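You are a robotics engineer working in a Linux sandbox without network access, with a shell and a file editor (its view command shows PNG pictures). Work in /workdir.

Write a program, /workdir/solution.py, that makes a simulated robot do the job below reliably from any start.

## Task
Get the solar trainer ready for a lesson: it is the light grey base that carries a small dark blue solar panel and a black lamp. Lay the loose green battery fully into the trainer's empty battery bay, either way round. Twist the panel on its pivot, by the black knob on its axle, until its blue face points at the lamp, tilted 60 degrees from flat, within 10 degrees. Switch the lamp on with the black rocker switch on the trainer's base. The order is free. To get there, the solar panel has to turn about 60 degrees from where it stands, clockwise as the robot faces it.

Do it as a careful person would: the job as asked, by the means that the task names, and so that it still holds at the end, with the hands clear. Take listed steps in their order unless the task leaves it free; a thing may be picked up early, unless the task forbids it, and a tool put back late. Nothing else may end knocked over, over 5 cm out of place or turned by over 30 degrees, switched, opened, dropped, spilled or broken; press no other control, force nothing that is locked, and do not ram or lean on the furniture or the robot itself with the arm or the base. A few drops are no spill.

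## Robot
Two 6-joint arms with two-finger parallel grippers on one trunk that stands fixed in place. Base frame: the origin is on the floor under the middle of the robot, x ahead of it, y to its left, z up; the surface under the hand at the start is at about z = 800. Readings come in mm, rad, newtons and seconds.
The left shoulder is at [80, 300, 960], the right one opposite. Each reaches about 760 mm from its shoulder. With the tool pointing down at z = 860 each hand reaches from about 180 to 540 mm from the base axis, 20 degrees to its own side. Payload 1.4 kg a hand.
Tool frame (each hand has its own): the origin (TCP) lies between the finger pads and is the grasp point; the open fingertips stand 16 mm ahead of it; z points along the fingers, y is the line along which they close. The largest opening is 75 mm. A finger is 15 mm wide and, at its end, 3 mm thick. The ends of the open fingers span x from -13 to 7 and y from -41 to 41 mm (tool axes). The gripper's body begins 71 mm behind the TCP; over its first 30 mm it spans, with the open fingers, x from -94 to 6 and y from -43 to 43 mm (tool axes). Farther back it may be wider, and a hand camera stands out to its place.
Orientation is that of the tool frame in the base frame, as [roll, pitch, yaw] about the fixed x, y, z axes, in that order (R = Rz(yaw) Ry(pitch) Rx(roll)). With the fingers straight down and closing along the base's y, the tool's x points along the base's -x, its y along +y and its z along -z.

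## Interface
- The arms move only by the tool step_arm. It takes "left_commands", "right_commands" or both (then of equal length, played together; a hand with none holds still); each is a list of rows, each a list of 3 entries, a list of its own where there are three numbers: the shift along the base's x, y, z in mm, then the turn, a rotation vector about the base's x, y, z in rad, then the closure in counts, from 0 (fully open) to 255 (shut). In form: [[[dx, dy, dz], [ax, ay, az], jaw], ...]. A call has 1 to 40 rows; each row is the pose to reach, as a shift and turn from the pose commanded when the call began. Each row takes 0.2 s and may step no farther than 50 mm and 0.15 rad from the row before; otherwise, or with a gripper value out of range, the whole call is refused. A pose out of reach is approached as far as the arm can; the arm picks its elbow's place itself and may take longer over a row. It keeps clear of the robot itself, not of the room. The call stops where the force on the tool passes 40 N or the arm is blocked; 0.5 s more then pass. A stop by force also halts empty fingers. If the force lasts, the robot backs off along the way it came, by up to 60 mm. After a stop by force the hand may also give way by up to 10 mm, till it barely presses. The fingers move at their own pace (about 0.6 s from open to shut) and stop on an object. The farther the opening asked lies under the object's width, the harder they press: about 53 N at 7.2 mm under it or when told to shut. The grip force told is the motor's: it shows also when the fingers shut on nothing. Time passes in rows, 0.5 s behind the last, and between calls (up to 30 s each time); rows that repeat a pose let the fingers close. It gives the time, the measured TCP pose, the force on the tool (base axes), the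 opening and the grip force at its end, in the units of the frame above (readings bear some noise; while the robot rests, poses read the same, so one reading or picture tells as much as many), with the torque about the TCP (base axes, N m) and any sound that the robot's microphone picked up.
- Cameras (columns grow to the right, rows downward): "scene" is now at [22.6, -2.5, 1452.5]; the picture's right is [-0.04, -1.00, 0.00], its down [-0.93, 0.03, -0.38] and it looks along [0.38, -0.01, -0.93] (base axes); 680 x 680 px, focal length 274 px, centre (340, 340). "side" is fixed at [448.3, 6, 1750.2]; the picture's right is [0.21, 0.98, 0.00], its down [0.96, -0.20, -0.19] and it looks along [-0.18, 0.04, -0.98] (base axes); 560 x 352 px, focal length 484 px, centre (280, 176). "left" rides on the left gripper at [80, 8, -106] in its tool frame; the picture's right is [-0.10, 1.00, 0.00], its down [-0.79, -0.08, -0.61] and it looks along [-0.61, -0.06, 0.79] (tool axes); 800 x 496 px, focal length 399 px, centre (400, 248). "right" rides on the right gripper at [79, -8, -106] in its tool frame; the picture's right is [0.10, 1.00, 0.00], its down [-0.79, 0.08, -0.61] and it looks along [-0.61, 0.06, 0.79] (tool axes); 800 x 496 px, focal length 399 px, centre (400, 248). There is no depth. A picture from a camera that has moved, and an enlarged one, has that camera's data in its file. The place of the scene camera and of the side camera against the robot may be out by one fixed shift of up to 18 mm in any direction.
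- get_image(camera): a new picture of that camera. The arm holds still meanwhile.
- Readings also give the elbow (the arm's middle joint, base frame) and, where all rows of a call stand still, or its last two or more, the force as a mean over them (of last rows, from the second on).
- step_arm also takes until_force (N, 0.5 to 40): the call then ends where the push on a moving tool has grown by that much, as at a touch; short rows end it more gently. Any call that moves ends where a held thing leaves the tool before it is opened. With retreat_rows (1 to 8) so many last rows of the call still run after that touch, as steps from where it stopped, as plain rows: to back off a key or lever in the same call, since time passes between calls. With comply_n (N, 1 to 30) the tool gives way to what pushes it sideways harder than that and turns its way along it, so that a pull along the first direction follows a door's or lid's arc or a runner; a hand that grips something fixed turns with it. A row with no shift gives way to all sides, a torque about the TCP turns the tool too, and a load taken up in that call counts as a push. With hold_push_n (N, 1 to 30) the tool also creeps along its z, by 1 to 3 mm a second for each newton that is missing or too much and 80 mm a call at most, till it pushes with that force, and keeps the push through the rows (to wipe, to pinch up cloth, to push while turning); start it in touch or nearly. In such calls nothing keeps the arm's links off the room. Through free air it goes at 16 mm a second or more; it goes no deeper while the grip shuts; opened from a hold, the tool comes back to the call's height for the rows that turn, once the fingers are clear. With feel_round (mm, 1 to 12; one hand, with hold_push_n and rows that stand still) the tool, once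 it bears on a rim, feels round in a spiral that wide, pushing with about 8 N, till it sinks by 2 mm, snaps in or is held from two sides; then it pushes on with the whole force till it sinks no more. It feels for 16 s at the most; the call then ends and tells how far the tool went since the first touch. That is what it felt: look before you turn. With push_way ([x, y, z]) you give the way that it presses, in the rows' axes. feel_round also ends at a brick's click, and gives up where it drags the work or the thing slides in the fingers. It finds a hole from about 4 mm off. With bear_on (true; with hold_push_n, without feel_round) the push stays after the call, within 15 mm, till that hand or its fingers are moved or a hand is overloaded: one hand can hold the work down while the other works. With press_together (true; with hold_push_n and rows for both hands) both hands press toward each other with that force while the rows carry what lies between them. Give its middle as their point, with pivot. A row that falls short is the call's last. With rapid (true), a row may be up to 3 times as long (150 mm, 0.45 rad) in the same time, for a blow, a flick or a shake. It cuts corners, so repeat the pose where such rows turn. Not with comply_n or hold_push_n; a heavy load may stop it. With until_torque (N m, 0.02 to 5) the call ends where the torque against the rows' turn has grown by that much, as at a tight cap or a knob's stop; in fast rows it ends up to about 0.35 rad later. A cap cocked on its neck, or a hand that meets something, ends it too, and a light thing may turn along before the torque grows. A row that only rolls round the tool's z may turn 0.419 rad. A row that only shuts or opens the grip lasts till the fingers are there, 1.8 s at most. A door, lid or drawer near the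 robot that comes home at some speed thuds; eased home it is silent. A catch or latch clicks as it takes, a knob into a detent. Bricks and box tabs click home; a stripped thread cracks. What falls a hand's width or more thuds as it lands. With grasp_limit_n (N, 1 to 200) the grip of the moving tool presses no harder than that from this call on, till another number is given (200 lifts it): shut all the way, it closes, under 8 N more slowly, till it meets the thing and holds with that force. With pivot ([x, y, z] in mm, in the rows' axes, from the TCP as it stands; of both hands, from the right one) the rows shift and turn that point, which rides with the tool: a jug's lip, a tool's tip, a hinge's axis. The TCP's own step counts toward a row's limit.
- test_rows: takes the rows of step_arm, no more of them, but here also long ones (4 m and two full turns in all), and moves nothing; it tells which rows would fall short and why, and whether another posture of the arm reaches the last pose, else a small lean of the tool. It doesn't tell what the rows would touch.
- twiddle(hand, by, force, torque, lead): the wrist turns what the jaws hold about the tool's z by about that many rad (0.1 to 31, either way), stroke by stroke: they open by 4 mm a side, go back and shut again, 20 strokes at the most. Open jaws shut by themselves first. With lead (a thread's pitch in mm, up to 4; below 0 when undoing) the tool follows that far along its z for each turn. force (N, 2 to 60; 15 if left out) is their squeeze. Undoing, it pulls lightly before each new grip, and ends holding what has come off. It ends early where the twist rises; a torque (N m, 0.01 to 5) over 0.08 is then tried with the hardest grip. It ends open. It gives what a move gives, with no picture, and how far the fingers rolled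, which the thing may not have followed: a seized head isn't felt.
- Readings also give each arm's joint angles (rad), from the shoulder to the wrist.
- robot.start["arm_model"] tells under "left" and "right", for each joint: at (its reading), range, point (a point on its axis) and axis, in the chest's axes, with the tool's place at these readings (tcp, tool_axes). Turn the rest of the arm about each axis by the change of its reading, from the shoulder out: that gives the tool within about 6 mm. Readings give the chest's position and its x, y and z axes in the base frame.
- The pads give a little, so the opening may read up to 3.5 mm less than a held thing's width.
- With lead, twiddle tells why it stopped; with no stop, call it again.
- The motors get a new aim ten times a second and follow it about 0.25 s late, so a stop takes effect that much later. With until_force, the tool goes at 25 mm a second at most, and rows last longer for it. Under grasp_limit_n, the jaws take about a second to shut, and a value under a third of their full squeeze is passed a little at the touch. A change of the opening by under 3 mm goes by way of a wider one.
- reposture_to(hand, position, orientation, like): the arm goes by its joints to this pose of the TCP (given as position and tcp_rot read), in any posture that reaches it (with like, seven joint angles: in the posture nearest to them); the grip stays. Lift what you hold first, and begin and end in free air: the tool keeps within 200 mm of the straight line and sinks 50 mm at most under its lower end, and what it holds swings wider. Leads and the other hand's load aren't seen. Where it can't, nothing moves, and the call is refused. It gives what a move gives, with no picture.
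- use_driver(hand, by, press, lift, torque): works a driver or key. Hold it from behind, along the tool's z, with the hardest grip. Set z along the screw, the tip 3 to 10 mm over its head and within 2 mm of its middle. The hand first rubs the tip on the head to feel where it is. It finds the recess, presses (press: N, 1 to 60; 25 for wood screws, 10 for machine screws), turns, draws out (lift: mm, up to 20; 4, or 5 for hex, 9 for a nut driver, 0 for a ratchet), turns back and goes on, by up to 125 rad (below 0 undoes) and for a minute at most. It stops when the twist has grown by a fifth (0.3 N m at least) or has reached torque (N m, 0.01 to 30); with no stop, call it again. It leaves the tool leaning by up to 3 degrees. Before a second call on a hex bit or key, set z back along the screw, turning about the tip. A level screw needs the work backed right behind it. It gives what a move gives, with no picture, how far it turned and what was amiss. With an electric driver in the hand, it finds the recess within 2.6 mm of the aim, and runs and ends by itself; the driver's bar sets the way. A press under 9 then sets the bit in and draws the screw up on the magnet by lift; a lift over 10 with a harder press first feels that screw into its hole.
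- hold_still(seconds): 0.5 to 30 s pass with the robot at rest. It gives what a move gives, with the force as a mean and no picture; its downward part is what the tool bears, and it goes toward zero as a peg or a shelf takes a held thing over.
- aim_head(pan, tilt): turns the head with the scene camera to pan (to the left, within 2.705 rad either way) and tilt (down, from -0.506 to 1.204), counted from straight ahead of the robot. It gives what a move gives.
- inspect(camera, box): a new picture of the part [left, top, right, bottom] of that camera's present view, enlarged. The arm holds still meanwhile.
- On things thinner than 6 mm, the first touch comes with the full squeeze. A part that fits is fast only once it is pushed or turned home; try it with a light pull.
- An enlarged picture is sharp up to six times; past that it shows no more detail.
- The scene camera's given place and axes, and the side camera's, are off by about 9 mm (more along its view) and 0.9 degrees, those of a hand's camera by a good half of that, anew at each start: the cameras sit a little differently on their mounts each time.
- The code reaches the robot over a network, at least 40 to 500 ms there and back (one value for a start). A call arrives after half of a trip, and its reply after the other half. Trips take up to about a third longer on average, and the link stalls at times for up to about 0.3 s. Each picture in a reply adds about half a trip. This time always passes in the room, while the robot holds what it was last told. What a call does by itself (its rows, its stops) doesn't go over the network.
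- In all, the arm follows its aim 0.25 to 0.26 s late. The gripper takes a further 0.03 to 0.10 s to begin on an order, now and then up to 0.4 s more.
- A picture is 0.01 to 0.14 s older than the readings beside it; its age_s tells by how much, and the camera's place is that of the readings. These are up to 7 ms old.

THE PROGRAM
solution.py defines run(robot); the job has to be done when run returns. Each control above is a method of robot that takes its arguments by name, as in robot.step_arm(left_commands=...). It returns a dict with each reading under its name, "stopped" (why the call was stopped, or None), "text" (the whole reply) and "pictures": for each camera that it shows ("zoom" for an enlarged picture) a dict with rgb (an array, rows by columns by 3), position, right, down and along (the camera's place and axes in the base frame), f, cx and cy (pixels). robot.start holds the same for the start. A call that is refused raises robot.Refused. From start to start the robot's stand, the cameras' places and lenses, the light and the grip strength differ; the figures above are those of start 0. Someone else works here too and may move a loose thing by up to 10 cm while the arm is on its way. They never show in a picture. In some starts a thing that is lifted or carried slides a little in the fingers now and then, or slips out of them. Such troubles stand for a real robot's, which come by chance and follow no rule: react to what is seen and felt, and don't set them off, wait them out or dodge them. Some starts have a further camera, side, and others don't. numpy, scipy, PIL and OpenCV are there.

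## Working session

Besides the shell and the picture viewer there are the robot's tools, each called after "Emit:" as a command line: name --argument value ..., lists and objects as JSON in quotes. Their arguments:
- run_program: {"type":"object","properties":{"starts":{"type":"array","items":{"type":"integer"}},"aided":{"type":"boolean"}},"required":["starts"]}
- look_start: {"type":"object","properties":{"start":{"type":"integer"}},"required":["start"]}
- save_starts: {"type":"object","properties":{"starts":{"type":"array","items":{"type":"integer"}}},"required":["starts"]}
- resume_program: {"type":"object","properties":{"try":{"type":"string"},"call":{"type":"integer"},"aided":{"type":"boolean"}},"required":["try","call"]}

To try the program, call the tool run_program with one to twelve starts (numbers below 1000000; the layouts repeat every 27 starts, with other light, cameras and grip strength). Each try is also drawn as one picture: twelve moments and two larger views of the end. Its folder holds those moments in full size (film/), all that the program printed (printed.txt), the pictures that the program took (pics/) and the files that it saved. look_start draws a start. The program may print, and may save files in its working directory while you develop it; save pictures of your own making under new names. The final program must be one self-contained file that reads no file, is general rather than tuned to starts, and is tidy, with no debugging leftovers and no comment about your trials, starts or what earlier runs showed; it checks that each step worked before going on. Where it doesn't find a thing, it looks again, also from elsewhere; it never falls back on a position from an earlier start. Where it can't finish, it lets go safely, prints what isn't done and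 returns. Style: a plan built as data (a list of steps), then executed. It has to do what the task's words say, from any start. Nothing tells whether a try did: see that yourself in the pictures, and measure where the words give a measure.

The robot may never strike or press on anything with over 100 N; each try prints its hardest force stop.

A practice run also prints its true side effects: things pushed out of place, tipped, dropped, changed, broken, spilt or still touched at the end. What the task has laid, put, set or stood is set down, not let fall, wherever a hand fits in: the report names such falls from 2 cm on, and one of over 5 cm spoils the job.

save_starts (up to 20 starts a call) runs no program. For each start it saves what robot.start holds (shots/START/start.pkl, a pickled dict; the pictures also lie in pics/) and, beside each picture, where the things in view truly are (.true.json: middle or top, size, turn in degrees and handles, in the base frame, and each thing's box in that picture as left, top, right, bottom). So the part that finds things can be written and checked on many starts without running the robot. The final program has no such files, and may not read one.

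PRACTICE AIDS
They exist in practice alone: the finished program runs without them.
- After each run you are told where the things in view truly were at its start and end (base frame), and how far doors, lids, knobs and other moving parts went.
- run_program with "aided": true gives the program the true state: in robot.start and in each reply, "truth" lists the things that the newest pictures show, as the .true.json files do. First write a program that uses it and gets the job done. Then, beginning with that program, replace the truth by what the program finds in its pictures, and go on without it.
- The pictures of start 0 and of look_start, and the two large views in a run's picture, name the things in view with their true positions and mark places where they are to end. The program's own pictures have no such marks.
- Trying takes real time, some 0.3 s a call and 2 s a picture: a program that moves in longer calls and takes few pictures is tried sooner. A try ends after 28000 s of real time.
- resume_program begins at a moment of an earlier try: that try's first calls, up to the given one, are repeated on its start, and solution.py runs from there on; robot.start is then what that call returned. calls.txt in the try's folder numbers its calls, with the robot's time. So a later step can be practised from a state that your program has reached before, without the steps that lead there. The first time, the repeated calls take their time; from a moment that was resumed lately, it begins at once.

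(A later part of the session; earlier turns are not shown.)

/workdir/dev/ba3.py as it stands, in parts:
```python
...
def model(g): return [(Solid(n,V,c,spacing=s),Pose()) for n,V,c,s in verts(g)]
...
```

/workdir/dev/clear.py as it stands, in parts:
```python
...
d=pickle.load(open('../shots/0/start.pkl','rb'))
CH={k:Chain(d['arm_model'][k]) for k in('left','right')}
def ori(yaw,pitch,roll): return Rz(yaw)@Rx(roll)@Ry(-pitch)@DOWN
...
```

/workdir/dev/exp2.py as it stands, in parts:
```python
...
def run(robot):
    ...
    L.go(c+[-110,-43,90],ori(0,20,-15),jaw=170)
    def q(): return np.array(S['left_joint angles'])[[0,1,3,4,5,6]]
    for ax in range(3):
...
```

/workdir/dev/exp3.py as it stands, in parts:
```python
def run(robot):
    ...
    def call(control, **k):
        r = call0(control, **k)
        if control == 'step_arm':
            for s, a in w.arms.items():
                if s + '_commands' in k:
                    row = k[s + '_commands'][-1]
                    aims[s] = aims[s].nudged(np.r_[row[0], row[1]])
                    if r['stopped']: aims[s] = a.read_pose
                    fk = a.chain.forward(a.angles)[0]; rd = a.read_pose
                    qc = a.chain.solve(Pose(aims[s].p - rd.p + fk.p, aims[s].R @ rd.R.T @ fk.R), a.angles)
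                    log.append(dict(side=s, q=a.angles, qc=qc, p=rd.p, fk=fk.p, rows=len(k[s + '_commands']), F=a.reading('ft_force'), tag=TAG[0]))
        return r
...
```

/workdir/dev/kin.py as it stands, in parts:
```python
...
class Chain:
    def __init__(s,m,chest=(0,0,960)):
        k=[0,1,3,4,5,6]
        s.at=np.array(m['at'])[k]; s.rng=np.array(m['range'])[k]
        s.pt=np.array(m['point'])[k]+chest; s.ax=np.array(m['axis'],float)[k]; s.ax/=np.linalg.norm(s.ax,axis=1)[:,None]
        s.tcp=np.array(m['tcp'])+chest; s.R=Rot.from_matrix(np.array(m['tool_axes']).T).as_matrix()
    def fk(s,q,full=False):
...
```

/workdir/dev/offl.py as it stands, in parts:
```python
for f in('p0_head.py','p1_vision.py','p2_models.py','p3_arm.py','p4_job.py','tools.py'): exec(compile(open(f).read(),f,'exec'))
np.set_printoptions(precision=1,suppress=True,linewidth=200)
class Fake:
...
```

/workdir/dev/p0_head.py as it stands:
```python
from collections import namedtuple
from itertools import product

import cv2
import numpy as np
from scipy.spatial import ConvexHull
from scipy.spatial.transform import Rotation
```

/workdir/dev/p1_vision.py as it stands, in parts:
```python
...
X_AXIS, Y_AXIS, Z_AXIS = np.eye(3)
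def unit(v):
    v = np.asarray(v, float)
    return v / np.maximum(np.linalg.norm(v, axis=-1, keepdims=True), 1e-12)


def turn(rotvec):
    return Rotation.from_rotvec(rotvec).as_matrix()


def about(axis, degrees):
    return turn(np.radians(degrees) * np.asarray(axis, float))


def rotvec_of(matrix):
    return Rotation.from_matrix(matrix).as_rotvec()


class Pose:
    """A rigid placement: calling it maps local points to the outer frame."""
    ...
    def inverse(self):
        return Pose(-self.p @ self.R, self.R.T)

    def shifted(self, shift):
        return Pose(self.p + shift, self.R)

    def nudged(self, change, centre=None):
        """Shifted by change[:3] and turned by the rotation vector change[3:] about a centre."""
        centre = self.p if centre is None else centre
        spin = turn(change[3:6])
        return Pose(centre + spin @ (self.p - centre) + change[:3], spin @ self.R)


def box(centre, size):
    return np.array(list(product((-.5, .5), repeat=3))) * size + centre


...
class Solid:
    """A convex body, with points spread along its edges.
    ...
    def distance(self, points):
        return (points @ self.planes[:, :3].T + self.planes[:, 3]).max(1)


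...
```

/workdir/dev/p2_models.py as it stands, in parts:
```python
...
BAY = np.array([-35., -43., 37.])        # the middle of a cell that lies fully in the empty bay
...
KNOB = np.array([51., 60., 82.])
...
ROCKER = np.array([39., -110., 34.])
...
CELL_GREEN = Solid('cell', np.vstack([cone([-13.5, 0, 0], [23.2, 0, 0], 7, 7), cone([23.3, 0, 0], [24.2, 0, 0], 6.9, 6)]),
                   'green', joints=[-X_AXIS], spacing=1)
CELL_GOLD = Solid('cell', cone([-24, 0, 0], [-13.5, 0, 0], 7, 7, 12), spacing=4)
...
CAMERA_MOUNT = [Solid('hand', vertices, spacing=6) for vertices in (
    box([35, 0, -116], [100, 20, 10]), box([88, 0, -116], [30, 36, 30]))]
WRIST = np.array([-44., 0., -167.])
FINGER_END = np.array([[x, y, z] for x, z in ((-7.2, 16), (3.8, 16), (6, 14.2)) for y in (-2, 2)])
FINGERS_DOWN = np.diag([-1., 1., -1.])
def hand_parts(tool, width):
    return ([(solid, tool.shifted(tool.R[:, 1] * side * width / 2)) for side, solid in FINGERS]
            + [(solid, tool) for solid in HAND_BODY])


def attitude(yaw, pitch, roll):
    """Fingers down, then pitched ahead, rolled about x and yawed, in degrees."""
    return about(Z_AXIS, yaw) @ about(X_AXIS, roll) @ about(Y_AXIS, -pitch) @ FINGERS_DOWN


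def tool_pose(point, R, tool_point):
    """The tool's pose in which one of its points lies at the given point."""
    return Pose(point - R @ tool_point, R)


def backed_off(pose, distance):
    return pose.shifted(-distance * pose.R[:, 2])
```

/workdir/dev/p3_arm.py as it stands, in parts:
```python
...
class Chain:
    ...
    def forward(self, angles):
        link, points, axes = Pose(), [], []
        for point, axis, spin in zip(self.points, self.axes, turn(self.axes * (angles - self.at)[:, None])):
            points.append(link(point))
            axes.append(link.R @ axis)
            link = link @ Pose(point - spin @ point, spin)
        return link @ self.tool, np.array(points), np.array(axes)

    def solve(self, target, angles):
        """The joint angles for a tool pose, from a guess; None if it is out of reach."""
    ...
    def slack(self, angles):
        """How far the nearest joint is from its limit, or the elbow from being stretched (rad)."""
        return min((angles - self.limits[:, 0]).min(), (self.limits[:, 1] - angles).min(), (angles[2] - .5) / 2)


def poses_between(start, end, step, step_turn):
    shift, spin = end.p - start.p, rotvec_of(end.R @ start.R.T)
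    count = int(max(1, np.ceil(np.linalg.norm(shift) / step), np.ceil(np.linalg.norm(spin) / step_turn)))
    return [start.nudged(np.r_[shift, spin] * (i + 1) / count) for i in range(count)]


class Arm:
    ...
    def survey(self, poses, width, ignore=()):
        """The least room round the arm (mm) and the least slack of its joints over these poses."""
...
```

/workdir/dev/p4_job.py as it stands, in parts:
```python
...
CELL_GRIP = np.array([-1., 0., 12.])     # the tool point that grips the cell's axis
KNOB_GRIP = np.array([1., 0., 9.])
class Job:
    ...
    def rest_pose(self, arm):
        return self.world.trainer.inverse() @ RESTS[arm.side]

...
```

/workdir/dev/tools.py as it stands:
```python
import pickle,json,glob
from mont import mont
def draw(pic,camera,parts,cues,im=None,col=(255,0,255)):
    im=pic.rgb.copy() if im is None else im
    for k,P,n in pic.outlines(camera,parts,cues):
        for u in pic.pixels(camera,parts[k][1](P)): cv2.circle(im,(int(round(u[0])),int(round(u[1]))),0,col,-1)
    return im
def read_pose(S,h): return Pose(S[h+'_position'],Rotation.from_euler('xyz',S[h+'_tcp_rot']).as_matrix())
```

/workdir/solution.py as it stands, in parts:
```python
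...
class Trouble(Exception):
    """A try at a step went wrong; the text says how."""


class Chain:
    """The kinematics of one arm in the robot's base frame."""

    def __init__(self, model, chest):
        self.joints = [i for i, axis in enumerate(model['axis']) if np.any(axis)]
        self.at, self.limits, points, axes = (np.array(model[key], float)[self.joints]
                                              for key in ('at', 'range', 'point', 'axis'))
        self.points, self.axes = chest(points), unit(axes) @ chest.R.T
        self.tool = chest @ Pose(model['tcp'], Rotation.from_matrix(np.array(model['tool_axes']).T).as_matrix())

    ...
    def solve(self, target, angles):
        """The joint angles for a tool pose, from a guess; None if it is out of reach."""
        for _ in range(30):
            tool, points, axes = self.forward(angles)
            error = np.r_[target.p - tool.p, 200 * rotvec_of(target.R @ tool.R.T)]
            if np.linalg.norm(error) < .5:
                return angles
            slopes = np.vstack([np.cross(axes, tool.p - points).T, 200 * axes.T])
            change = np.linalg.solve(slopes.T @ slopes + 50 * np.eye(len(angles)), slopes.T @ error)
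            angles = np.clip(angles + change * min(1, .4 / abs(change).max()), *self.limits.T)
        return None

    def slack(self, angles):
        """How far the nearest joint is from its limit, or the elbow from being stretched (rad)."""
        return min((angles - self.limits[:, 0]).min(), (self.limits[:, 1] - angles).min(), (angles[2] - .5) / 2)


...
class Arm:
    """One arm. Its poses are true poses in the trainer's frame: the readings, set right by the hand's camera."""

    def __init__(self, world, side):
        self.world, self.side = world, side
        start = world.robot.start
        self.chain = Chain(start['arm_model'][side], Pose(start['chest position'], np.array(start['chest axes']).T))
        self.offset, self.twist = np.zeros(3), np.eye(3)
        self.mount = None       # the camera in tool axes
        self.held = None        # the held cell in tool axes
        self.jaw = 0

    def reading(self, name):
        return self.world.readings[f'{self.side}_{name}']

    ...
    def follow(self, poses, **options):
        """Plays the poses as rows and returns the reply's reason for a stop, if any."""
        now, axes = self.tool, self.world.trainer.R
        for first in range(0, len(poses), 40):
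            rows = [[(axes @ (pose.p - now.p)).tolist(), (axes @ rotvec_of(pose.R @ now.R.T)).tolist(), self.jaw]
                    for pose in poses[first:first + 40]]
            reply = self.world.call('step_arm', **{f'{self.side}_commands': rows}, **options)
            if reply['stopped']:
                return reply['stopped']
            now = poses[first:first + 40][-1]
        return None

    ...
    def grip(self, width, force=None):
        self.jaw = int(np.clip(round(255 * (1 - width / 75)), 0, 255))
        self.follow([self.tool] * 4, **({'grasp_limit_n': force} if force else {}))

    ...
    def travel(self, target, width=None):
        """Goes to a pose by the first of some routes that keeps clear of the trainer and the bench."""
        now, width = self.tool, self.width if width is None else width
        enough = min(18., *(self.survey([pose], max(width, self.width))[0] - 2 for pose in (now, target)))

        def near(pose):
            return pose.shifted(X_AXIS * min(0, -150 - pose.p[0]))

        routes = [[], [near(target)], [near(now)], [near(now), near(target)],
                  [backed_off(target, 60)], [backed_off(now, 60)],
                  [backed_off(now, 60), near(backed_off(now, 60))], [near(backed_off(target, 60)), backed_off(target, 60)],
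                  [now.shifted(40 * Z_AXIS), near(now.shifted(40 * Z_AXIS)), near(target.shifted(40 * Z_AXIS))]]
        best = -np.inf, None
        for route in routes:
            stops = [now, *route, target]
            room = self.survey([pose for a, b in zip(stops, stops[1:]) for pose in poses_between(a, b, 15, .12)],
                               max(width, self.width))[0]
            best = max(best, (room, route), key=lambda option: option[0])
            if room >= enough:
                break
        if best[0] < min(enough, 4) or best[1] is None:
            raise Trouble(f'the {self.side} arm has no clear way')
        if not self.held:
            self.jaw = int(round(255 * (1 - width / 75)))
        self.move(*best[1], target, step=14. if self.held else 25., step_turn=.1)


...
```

View /workdir/pics/m.png

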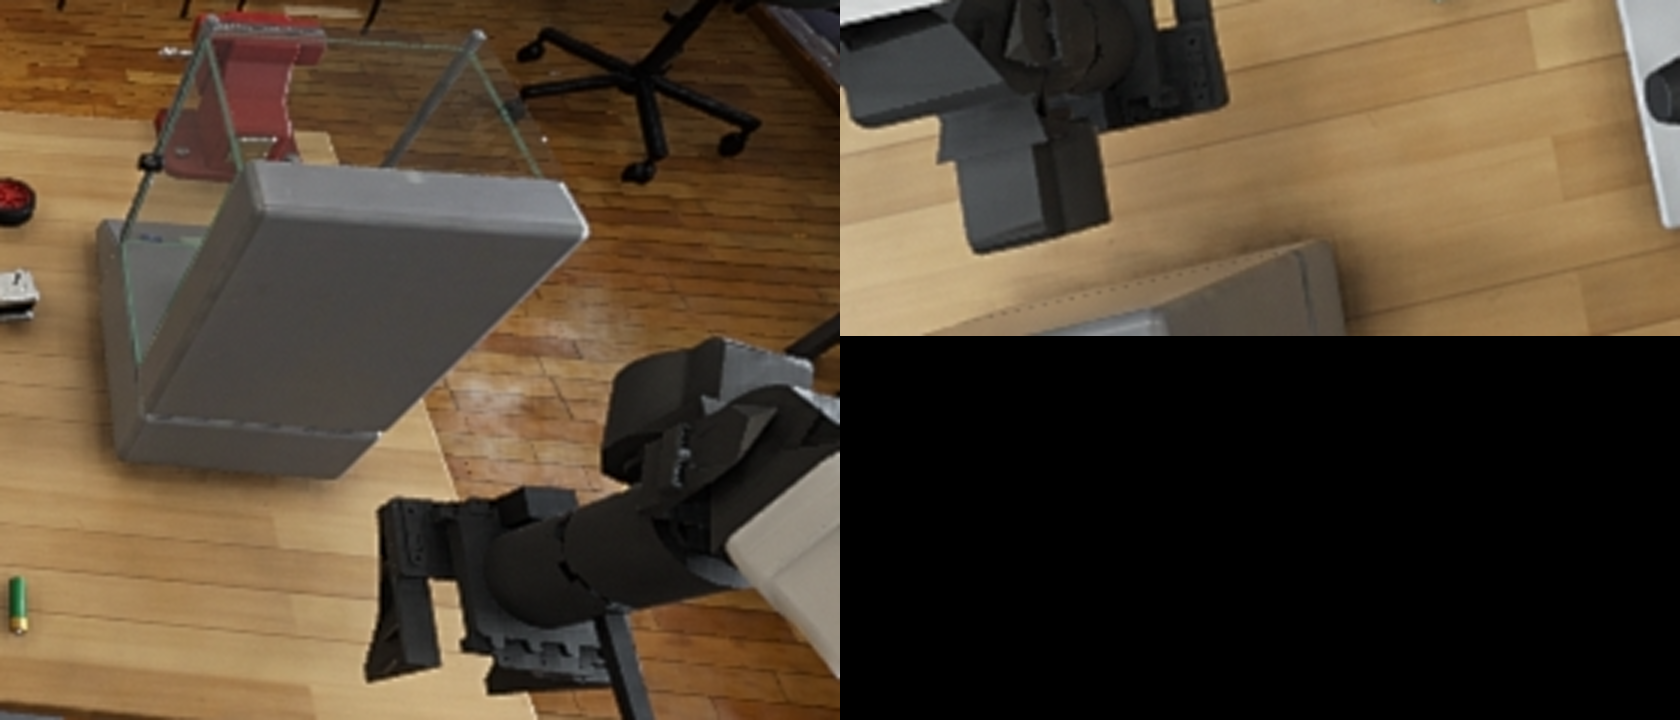

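```bash
cd /workdir/dev && cat > t1.py <<'EOF'
exec(open('offl.py').read().split("if __name__")[0])
def ray(f,u):
    d=json.load(open(f)); R=np.array([d['right'],d['down'],d['along']]).T
    return np.array(d['position']),unit(R@[(u[0]-d['cx'])/d['f'],(u[1]-d['cy'])/d['f'],1])
P='/workdir/runs/006_start0/pics/'
a=ray(P+'007_scene.json',(487.3,250.7));b=ray(P+'000_side.json',(108.3,345))
t=np.linalg.lstsq(np.c_[a[1],-b[1]],b[0]-a[0],rcond=None)[0];print(a[0]+t[0]*a[1],b[0]+t[1]*b[1])
for u in((440.7,334),(513,339.5)):
    a=ray(P+'007_scene.json',u);print(a[0]+a[1]*(800-a[0][2])/a[1][2])
r=Fake(0); j=Job(r); w=j.world; w.trainer=Pose([450,130,800])
R=Rotation.from_rotvec(rotvec_of(attitude(-30,0,40)@attitude(0,15,0).T)*.78).as_matrix()@attitude(0,15,0)
T=tool_pose(np.array([378,-140,920]),R,[0,0,12])
q=j.right.chain.solve(T,j.right.angles);_,pts,ax=j.right.chain.forward(q);print(np.degrees(q),pts,ax.round(2),T(WRIST))
EOF
python t1.py
```

```text
[ 495.2 -232.1 1114.3] [ 497.  -225.5 1112.1]
[ 513.3 -241.3  800. ]
[ 514.5 -447.6  800. ]
[ 11.3   5.2 117.3  33.9  67.2  39.2] [[  60.1 -299.9  919.1]
 [  79.7 -295.9  960. ]
 [ 103.  -291.4 1222.9]
 [ 337.4 -244.7 1142.2]
 [ 402.  -231.9 1090.3]
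 [ 376.8 -223.  1044.7]] [[ 0.   0.   1. ]
 [-0.2  1.   0. ]
 [-0.2  1.   0. ]
 [-0.2  1.   0. ]
 [-0.9 -0.2 -0.4]
 [ 0.3  0.5 -0.8]] [ 366.5 -239.2 1074.9]
```

```bash
cd /workdir/dev
cat > t2.py <<'EOF'
exec(open('offl.py').read().split("if __name__")[0])
for n in range(3):
    r=Fake(n); j=Job(r); w=j.world; w.trainer=Pose([*r.T['solar trainer']['centre'][:2],800]); a=j.left
    if n==0: print(np.degrees(a.chain.limits).T)
    print('layout',n,'knob: rows pitch, cols start roll; room/slack(deg)')
    for pitch in (6,10,14,18,22,26,30):
        s=''
        for r0 in(-85,-80,-75,-70,-65,-60,-50,-40):
            g=[tool_pose(KNOB+2*X_AXIS,attitude(0,pitch,r0+t),KNOB_GRIP) for t in(0,30,64)]
            w.panel=0
            s+='%6.1f/%-4.0f'%(a.survey([backed_off(g[0],20),g[0]],38,('knob',))[0],np.degrees(a.survey(g,38)[1]))
        print(pitch,s)
    w.panel=60
    print('bay')
    for pitch in (6,10,14,18,22,26,30):
        s=''
        for r0 in(0,-4,-8,-12,-16,-20):
            g=tool_pose(BAY+[0,0,7],attitude(0,pitch,r0),CELL_GRIP)
            rm,sl=a.survey([g.shifted([-60,0,12]),g.shifted([-30,0,12]),g.shifted([3,0,12]),g.shifted([3,0,0])],20,('bay','full bay','other cell','base'))
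            s+='%6.1f/%-4.0f'%(rm,np.degrees(sl))
        print(pitch,s)
EOF
python t2.py
```

```text
[[-148.  -88.    2.  -88.    2. -118.]
 [ 173.  118.  175.   88.  178.  118.]]
layout 0 knob: rows pitch, cols start roll; room/slack(deg)
6   -inf/3      8.0/8      7.5/13     7.5/14     7.5/12     7.5/11     8.8/6      8.8/-inf
10   10.0/3      8.2/8      4.5/13     4.8/18     4.8/17     4.4/16     5.7/12     6.1/8   
14    9.5/5      7.5/9      4.2/14     2.5/19     2.5/21     2.5/20     3.8/17     4.9/14  
18    8.9/8      7.8/11     4.5/15     2.0/20    -0.3/25     0.5/23     1.8/21     2.6/18  
22    8.1/12     8.1/14     4.9/18     1.0/22    -1.2/26    -1.6/27     0.1/25     0.8/22  
26    7.4/15     7.6/17     4.2/21     1.5/24    -0.7/28    -2.1/30    -1.6/28    -0.2/26  
30    6.6/19     8.0/21     4.8/24     1.5/27    -1.6/31    -2.2/33    -2.5/31    -1.4/29  
bay
6   -9.3/25    -4.5/26     0.7/28     6.3/29    12.3/31    18.6/32  
10  -11.4/27    -6.4/29    -1.0/31     4.9/32    11.2/33    17.8/35  
14  -11.8/30    -6.8/32    -1.3/33     4.7/35    10.2/36    17.1/37  
18  -12.8/33    -7.8/34    -2.2/36     3.9/37     9.4/38    16.5/40  
22  -10.1/35    -4.5/37    -0.1/38     3.9/39     9.9/41    16.0/42  
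26  -11.2/38    -5.4/39     0.1/40     4.1/42     9.6/43    16.1/44  
30   -9.6/40    -4.7/41     0.2/43     6.1/44     9.6/43    16.2/40  
layout 1 knob: rows pitch, cols start roll; room/slack(deg)
6   -inf/-inf  -inf/-inf  -inf/-inf  -inf/-inf  -inf/-inf  -inf/-inf  -inf/-inf  -inf/-inf
10   -inf/-inf  -inf/-inf  -inf/-0    -inf/3      4.8/3      4.4/1      5.7/-7     6.1/-inf
14   -inf/3      7.5/8      4.2/12     2.5/11     2.5/10     2.5/9      3.8/7      4.9/3   
18    8.9/4      7.8/9      4.5/13     2.0/16    -0.3/16     0.5/15     1.8/13     2.6/11  
22    8.1/7      8.1/10     4.9/15     1.0/19    -1.2/20    -1.6/20     0.1/18     0.8/16  
26    7.4/11     7.6/13     4.2/17     1.5/21    -0.7/24    -2.1/23    -1.6/22    -0.2/21  
30    6.6/14     8.0/16     4.8/19     1.5/23    -1.6/27    -2.2/27    -2.5/26    -1.4/25  
bay
6   -9.3/20    -4.5/21     0.7/22     6.3/23    12.3/25    18.6/26  
10  -11.4/23    -6.4/24    -1.0/26     4.9/27    11.2/28    17.8/29  
14  -11.8/26    -6.8/28    -1.3/29     4.7/30    10.2/31    17.1/32  
18  -12.8/29    -7.8/31    -2.2/32     3.9/33     9.4/34    16.5/35  
22  -10.1/32    -4.5/33    -0.1/35     3.9/36     9.9/37    16.0/38  
26  -11.2/35    -5.4/36     0.1/37     4.1/38     9.6/39    16.1/40  
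30   -9.6/38    -4.7/39     0.2/40     6.1/41     9.6/42    16.2/43  
layout 2 knob: rows pitch, cols start roll; room/slack(deg)
6   -inf/-inf  -inf/-inf  -inf/-inf   7.5/-inf   7.5/-inf   7.5/-inf   8.8/-inf   8.8/-inf
10   10.0/3      8.2/5      4.5/3      4.8/0      4.8/-4     4.4/-inf   5.7/-inf   6.1/-inf
14    9.5/6      7.5/10     4.2/11     2.5/9      2.5/7      2.5/5      3.8/-2     4.9/-inf
18    8.9/9      7.8/12     4.5/16     2.0/15    -0.3/13     0.5/12     1.8/8      2.6/3   
22    8.1/13     8.1/15     4.9/18     1.0/19    -1.2/18    -1.6/17     0.1/14     0.8/10  
26    7.4/16     7.6/18     4.2/21     1.5/23    -0.7/22    -2.1/21    -1.6/19    -0.2/16  
30    6.6/20     8.0/22     4.8/25     1.5/27    -1.6/26    -2.2/25    -2.5/23    -1.4/20  
bay
6   -9.3/14    -4.5/16     0.7/18     6.3/20    12.3/22    18.6/23  
10  -11.4/18    -6.4/20    -1.0/22     4.9/24    11.2/25    17.8/27  
14  -11.8/22    -6.8/24    -1.3/25     4.7/27    10.2/28    17.1/30  
18  -12.8/25    -7.8/27    -2.2/29     3.9/30     9.4/31    16.5/33  
22  -10.1/28    -4.5/30    -0.1/31     3.9/33     9.9/34    16.0/35  
26  -11.2/31    -5.4/33     0.1/34     4.1/35     9.6/37    16.1/38  
30   -9.6/34    -4.7/35     0.2/37     6.1/38     9.6/39    16.2/40  
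```

```bash
cd /workdir/dev && cat > t3.py <<'EOF'
exec(open('offl.py').read().split("if __name__")[0])
tp=trainer_parts
BAL=[(Solid('bal',box([200,-468,158],[300,220,316])),Pose())]
for n in (0,1,2):
    r=Fake(n); j=Job(r); w=j.world; w.trainer=Pose([*r.T['solar trainer']['centre'][:2],800]); a=j.right; w.panel=60
    res=[]
    for yaw,pitch,roll in product((-45,-30,-15,0,15),(-10,0,10,20),(30,35,40,45,50)):
        R=attitude(yaw,pitch,roll); h=FINGER_END@R[2]; tip=FINGER_END[h<h.min()+1].mean(0)
        touch=tool_pose(Pose(ROCKER,about(Y_AXIS,-7))([8,0,4]),R,tip)
        hov=backed_off(touch,50).shifted(8*Z_AXIS)
        near=hov.shifted(X_AXIS*(-150-hov.p[0]))
        trainer_parts=tp
        r1,s1=a.survey([hov,touch.shifted(10*Z_AXIS),touch],0,('base','rocker','bezel','display'))
        if s1<.1: continue
        path=poses_between(near,hov,20,1)
        r2,s2=a.survey(path,0)
        trainer_parts=lambda p:BAL
        r3,_=a.survey(poses_between(j.rest_pose(a),near,40,.3)+path,0)
        res.append((min(r1,r2),yaw,pitch,roll,r1,np.degrees(s1),r2,np.degrees(s2),r3))
    print('layout',n); print(np.array(sorted(res,reverse=True)[:10]))
EOF
python t3.py
```

```text
layout 0
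[[ 27.   15.   20.   50.   30.8  25.2  27.   27.1   7.4]
 [ 26.5 -15.  -10.   50.   26.5  21.1  26.7  21.7   8.4]
 [ 24.3   0.    0.   50.   31.4  17.2  24.3  17.5   4.9]
 [ 24.2   0.   10.   50.   31.5  26.   24.2  28.2   7.9]
 [ 23.9 -15.    0.   50.   26.7  28.6  23.9  30.8   6.3]
 [ 21.4 -15.   10.   50.   22.9  34.1  21.4  33.   17.9]
 [ 21.2   0.   20.   50.   21.2  33.6  24.1  33.2  13.3]
 [ 20.4 -30.  -10.   50.   20.4  31.4  23.9  33.8   8.6]
 [ 19.7  15.   10.   50.   37.1  13.2  19.7  13.1   9.2]
 [ 19.3 -30.  -10.   45.   20.4  28.6  19.3  30.6  14.6]]
layout 1
[[ 27.   15.   20.   50.   30.8   8.2  27.   13.    4. ]
 [ 24.2   0.   10.   50.   31.5   9.8  24.2  14.5   5.3]
 [ 23.9 -15.    0.   50.   26.7  14.   23.9  18.3   2.9]
 [ 21.4 -15.   10.   50.   22.9  21.7  21.4  26.7  18. ]
 [ 21.2   0.   20.   50.   21.2  21.   24.1  26.1  12.8]
 [ 20.4 -30.  -10.   50.   20.4  18.2  23.9  22.4   6.8]
 [ 19.3 -30.  -10.   45.   20.4  13.9  19.3  17.9  11.6]
 [ 18.2 -30.    0.   50.   18.2  24.   20.7  29.   30.9]
 [ 17.4 -15.    0.   45.   26.3   9.5  17.4  13.9  16.4]
 [ 14.4 -30.    0.   45.   18.1  20.5  14.4  25.1  27.7]]
layout 2
[[ 27.   15.   20.   50.   30.8  13.3  27.   16.    8.9]
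 [ 26.5 -15.  -10.   50.   26.5   6.   26.7   7.    9.2]
 [ 24.2   0.   10.   50.   31.5  14.6  24.2  17.5   9.5]
 [ 23.9 -15.    0.   50.   26.7  18.2  23.9  21.1   7.7]
 [ 21.4 -15.   10.   50.   22.9  25.5  21.4  29.5  17.8]
 [ 21.2   0.   20.   50.   21.2  24.8  24.1  28.8  14.3]
 [ 20.4 -30.  -10.   50.   20.4  21.9  23.9  24.9   9.3]
 [ 19.3 -30.  -10.   45.   20.4  18.3  19.3  21.   16.1]
 [ 18.9  15.   20.   45.   24.5  11.6  18.9  14.5  21.2]
 [ 18.2 -30.    0.   50.   18.2  27.8  20.7  31.8  30.8]]
```

```bash
cd /workdir/dev && cat > t3.py <<'EOF'
exec(open('offl.py').read().split("if __name__")[0])
tp=trainer_parts
BAL=[(Solid('bal',box([200,-468,158],[300,220,316])),Pose())]
J=[]
for n in (0,1,2):
    r=Fake(n); j=Job(r); w=j.world; w.trainer=Pose([*r.T['solar trainer']['centre'][:2],800]); w.panel=60; J.append(j)
for side,ys,ps,rs in (('right',(-90,-75,-60,-45,-30,-15,0,15,30,45,60),(-10,0,10,20,30,40),(15,25,30,35,40,45)),('left',(-90,-75,-60,-45,-30,-15,0,15),(-10,0,10,20,30,40),(-55,-45,-35,-25,-15,0,15,25))):
    res=[]
    for yaw,pitch,roll in product(ys,ps,rs):
        R=attitude(yaw,pitch,roll); h=FINGER_END@R[2]; tip=FINGER_END[h<h.min()+1].mean(0)
        touch=tool_pose(Pose(ROCKER,about(Y_AXIS,-7))([8,0,4]),R,tip)
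        hov=backed_off(touch,35).shifted(8*Z_AXIS)
        trainer_parts=tp
        out=[]
        for j in J[::-1]:
            out.append(j.world.arms[side].survey([hov,touch.shifted(10*Z_AXIS),touch],0,('base','rocker','bezel','display')))
            if out[-1][0]<10 or out[-1][1]<.08: break
        else:
            trainer_parts=lambda p:BAL
            r3=min(j.world.arms[side].survey([hov,touch],0)[0] for j in J)
            res.append((min(o[0] for o in out),yaw,pitch,roll,np.degrees(min(o[1] for o in out)),r3,np.degrees(np.arccos(-R[2,2])),*touch(WRIST)))
    print(side); print(np.array(sorted(res,reverse=True)[:32]))
EOF
time python t3.py
```

```text
right
[[  28.2   45.    40.    45.     5.1   15.3   57.2   74.6 -250.7  161.2]
 [  26.6    0.    10.    45.     5.3   29.2   45.9   63.  -241.4  173.2]
 [  26.3  -15.     0.    45.     9.4   26.4   45.    54.2 -244.6  169.8]
 [  24.8   30.    30.    45.     5.7   22.7   52.2   68.  -244.7  169.2]
 [  24.5   15.    20.    45.     5.3   28.    48.4   64.7 -241.2  173.2]
 [  21.2   45.    40.    40.     6.1   23.4   54.1   66.8 -242.9  171.2]
 [  20.9  -30.   -10.    40.     8.1   33.9   41.    50.3 -239.4  173.4]
 [  20.4  -30.   -10.    45.    13.9   21.    45.9   44.6 -249.2  163.3]
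 [  18.4   30.    40.    45.    20.1   18.8   57.2   37.2 -253.2  161.2]
 [  17.4   30.    30.    40.     4.6   34.    48.4   62.1 -234.4  179.8]
 [  15.5  -15.    10.    45.    18.3   28.6   45.9   28.4 -241.2  173.2]
 [  15.4  -30.     0.    45.    20.5   36.4   45.    19.1 -242.   169.8]
 [  14.9    0.    20.    45.    18.5   28.1   48.4   30.1 -241.4  173.2]
 [  14.1   45.    40.    35.     7.2   32.1   51.1   58.3 -234.4  180.1]
 [  14.    15.    30.    45.    19.3   27.2   52.2   32.4 -245.7  169.2]
 [  12.9  -30.     0.    35.    10.5   48.9   35.    31.4 -220.6  190. ]
 [  12.7  -30.     0.    40.    16.1   39.9   40.    25.  -231.7  180.4]
 [  12.5  -45.   -10.    40.    19.1   35.4   41.    16.6 -236.   173.4]
 [  11.9  -45.   -10.    45.    23.3   34.    45.9    8.6 -244.   163.3]
 [  11.5   30.    40.    40.    19.5   28.3   54.1   31.7 -243.6  171.2]]
left
[]
real	0m4.363s
user	0m4.501s
sys	0m0.048s
```

```bash
cd /workdir/dev && cat > p3_arm.py <<'EOF'
# ---------------------------------------------------------------- the arms

FRICTION_LAG = np.array([3.5, 7, 5, 6, 5, 4]) * 1e-3     # how far each joint trails its aim (rad)
LEVER = 200.                                             # the mm that weigh as much as one rad


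class Trouble(Exception):
    """A try at a step went wrong; the text says how."""


def change_between(start, end):
    return np.r_[end.p - start.p, rotvec_of(end.R @ start.R.T)]


def poses_between(start, end, step, step_turn):
    change = change_between(start, end)
    count = int(max(1, np.ceil(np.linalg.norm(change[:3]) / step), np.ceil(np.linalg.norm(change[3:]) / step_turn)))
    return [start.nudged(change * (i + 1) / count) for i in range(count)]


def poses_along(stops, step=15., step_turn=.12):
    return [pose for a, b in zip(stops, stops[1:]) for pose in poses_between(a, b, step, step_turn)]


def joint_turns(slopes, change):
    """The small turns of the joints that give the tool this change."""
    weights = np.repeat([1, LEVER], 3)
    slopes = slopes * weights[:, None]
    return np.linalg.solve(slopes.T @ slopes + 50 * np.eye(slopes.shape[1]), slopes.T @ (change * weights))


class Chain:
    """The kinematics of one arm in the robot's base frame."""

    def __init__(self, model, chest):
        self.joints = [i for i, axis in enumerate(model['axis']) if np.any(axis)]
        self.at, self.limits, points, axes = (np.array(model[key], float)[self.joints]
                                              for key in ('at', 'range', 'point', 'axis'))
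        self.points, self.axes = chest(points), unit(axes) @ chest.R.T
        self.tool = chest @ Pose(model['tcp'], Rotation.from_matrix(np.array(model['tool_axes']).T).as_matrix())

    def forward(self, angles):
        """The tool's pose, a point on each joint's axis, and the tool's change by each joint."""
        link, points, axes = Pose(), [], []
        for point, axis, spin in zip(self.points, self.axes, turn(self.axes * (angles - self.at)[:, None])):
            points.append(link(point))
            axes.append(link.R @ axis)
            link = link @ Pose(point - spin @ point, spin)
        tool = link @ self.tool
        return tool, np.array(points), np.hstack([np.cross(axes, tool.p - points), axes]).T

    def solve(self, target, angles):
        """The joint angles for a tool pose, from a guess; None if it is out of reach."""
        for _ in range(30):
            tool, _, slopes = self.forward(angles)
            error = change_between(tool, target)
            if np.linalg.norm(error[:3]) + LEVER * np.linalg.norm(error[3:]) < .7:
                return angles
            turns = joint_turns(slopes, error)
            angles = np.clip(angles + turns * min(1, .4 / abs(turns).max()), *self.limits.T)
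        return None

    def slack(self, angles):
        """How far the nearest joint is from its limit, or the elbow from being stretched (rad)."""
        return min((angles - self.limits[:, 0]).min(), (self.limits[:, 1] - angles).min(), (angles[2] - .5) / 2)


class Arm:
    """One arm. Its poses are true poses in the trainer's frame: the readings, set right by the hand's camera."""

    def __init__(self, world, side):
        self.world, self.side = world, side
        start = world.robot.start
        self.chain = Chain(start['arm_model'][side], Pose(start['chest position'], np.array(start['chest axes']).T))
        self.offset, self.twist = np.zeros(3), np.eye(3)
        self.lag = np.zeros(6)
        self.mount = None       # the camera in tool axes
        self.held = None        # the held cell in tool axes
        self.jaw = 0

    def reading(self, name):
        return self.world.readings[f'{self.side}_{name}']

    @property
    def width(self):
        return self.reading('width')

    @property
    def angles(self):
        return np.array(self.reading('joint angles'))[self.chain.joints]

    @property
    def read_pose(self):
        return Pose(self.reading('position'), Rotation.from_euler('xyz', self.reading('tcp_rot')).as_matrix())

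    @property
    def tool(self):
        read = self.world.trainer.inverse() @ self.read_pose
        return Pose(read.p + self.offset, self.twist @ read.R)

    @property
    def slopes(self):
        return np.kron(np.eye(2), self.world.trainer.R.T) @ self.chain.forward(self.angles)[2]

    def set_right(self, tool):
        read = self.world.trainer.inverse() @ self.read_pose
        self.offset, self.twist = tool.p - read.p, tool.R @ read.R.T

    def aim_jaws(self, width):
        self.jaw = int(np.clip(round(255 * (1 - width / 75)), 0, 255))

    def follow(self, poses, **options):
        """Plays the poses as rows; a stop on the way is trouble."""
        now, axes = self.tool, self.world.trainer.R
        for batch in (poses[first:first + 40] for first in range(0, len(poses), 40)):
            rows = [[*(change_between(now, pose).reshape(2, 3) @ axes.T).tolist(), self.jaw] for pose in batch]
            reply = self.world.call('step_arm', **{f'{self.side}_commands': rows}, **options)
            if reply['stopped']:
                self.lag = np.zeros(6)
                raise Trouble(reply['stopped'])
            now = batch[-1]
        self.lag = np.clip(self.lag + joint_turns(self.slopes, change_between(self.tool, now)), -FRICTION_LAG, FRICTION_LAG)

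    def move(self, *targets, step=12., step_turn=.07):
        self.follow(poses_along([self.tool, *targets, targets[-1]], step, step_turn))

    def settle(self, target, within=1., rounds=3):
        """Moves until the fingertips have got there, leading each joint by as much as it trails."""
        for _ in range(rounds):
            error = change_between(self.tool, target)
            if np.linalg.norm(target(FINGERTIPS) - self.tool(FINGERTIPS)) < within and np.linalg.norm(error[3:]) < .025:
                break
            lead = np.clip(joint_turns(self.slopes, error) / .002, -1, 1) * FRICTION_LAG - self.lag
            self.move(target.nudged(self.slopes @ lead), step=6.)

    def grip(self, width, force=None):
        self.aim_jaws(width)
        self.follow([self.tool] * 4, **({'grasp_limit_n': force} if force else {}))

    def survey(self, poses, width, ignore=()):
        """The least room round the arm (mm) and the least slack of its joints (rad) over these poses."""
        cloud = np.vstack([pose(solid.points[::2]) for solid, pose in hand_parts(Pose(), width)]
                          + [solid.points for solid in CAMERA_MOUNT]
                          + ([self.held(CELL_GREEN.points[::20]), self.held(CELL_GOLD.points)] if self.held else []))
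        bulk = np.r_[np.zeros(len(cloud)), [36] * 2, [48] * 2, [42] * 3]
        into_trainer, points, slack, angles = self.world.trainer.inverse(), [], np.inf, self.angles
        for pose in poses:
            angles = self.chain.solve(self.world.trainer @ Pose(pose.p - self.offset, self.twist.T @ pose.R), angles)
            if angles is None:
                return -np.inf, -np.inf
            slack = min(slack, self.chain.slack(angles))
            _, joints, slopes = self.chain.forward(angles)
            elbow, wrist_joint = into_trainer(joints[2:4]) + self.offset
            wrist, housing = pose(WRIST), into_trainer.R @ slopes[3:, 4]
            housing = -housing * np.sign(housing @ pose.R[:, 0])
            points += [pose(cloud), wrist + 20 * housing, wrist + 45 * housing, (wrist + wrist_joint) / 2,
                       wrist_joint + np.outer([0, .25, .5, .75], elbow - wrist_joint)]
        points = np.vstack(points)
        gaps = [points[:, 2]] + [solid.distance(placed.inverse()(points))
                                 for solid, placed in self.world.parts if solid.name not in ignore]
        return (np.min(gaps, 0).reshape(len(poses), -1) - bulk).min(), slack

    def drawn_in(self, pose):
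        """The pose moved toward the shoulder, where the arm can swing without sweeping over the bench."""
        outward = (pose(WRIST) - self.world.trainer.inverse()(self.chain.points[0])) * [1, 1, 0]
        return pose.shifted(unit(outward) * min(0, 240 - np.linalg.norm(outward)) + max(0, 130 - pose.p[2]) * Z_AXIS)

    def take_route(self, routes, width, enough, **pace):
        """Follows the first route with enough room, else the one with most."""
        best = -np.inf, None
        for route in routes:
            room, slack = self.survey(poses_along([self.tool, *route]), max(width, self.width))
            best = max(best, (min(room, 200 * slack + 5), route), key=lambda option: option[0])
            if best[0] >= enough:
                break
        if best[0] < min(enough, 3) - 2:
            raise Trouble(f'the {self.side} arm has no clear way')
        if not self.held:
            self.aim_jaws(width)
        self.move(*best[1], **pace)

    def travel(self, target, width=None):
        now, width = self.tool, self.width if width is None else width

        def ahead_of_trainer(pose):
            return pose.shifted(X_AXIS * min(0, -150 - pose.p[0]))

        ends = [[now, target], [now, backed_off(target, 60)], [backed_off(now, 60), target],
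                [now.shifted(40 * Z_AXIS), target.shifted(40 * Z_AXIS)]]
        bends = [lambda pose: pose, ahead_of_trainer]
        if not self.held and np.linalg.norm(target.p - now.p) > 150:
            bends = [self.drawn_in, ahead_of_trainer]
        routes = ([a, bend(a), bend(b), b, target] for (a, b), bend in product(ends, bends))
        enough = min(18., self.survey([now, target], max(width, self.width))[0] - 2)
        self.take_route(routes, width, enough, step=14. if self.held else 25., step_turn=.1)

    def withdraw(self, distance=50.):
        """Backs the hand off along its fingers, turned about their tips as far as reach and room ask."""
        now = self.tool
        turns = sorted(product((0, 10, 20), (0, -15, 15, -30, 30)), key=lambda turn: turn[0] + abs(turn[1]))
        routes = ([backed_off(tool_pose(now(FINGERTIPS), about(X_AXIS, roll) @ now.R @ about(Y_AXIS, -pitch), FINGERTIPS), distance)]
                  for pitch, roll in turns)
        self.take_route(routes, self.width, min(10., self.survey([now], self.width)[0] - 1.5), step=7.)


EOF
python - <<'EOF'
import re
s=open('p2_models.py').read()
s=s.replace("FINGER_END = np.array(","FINGERTIPS = np.array([-1., 0., 12.])\nFINGER_END = np.array(")
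open('p2_models.py','w').write(s)
EOF
python - <<'EOF'
import os; os.chdir('/workdir/dev')
exec(open('offl.py').read().split("if __name__")[0])
print(attitude(0,10,0).round(3)); print((attitude(0,0,0)@about(Y_AXIS,-10)).round(3))
EOF
```

```text
[[-1.   0.   0.2]
 [ 0.   1.   0. ]
 [-0.2  0.  -1. ]]
[[-1.   0.   0.2]
 [ 0.   1.   0. ]
 [-0.2  0.  -1. ]]
```

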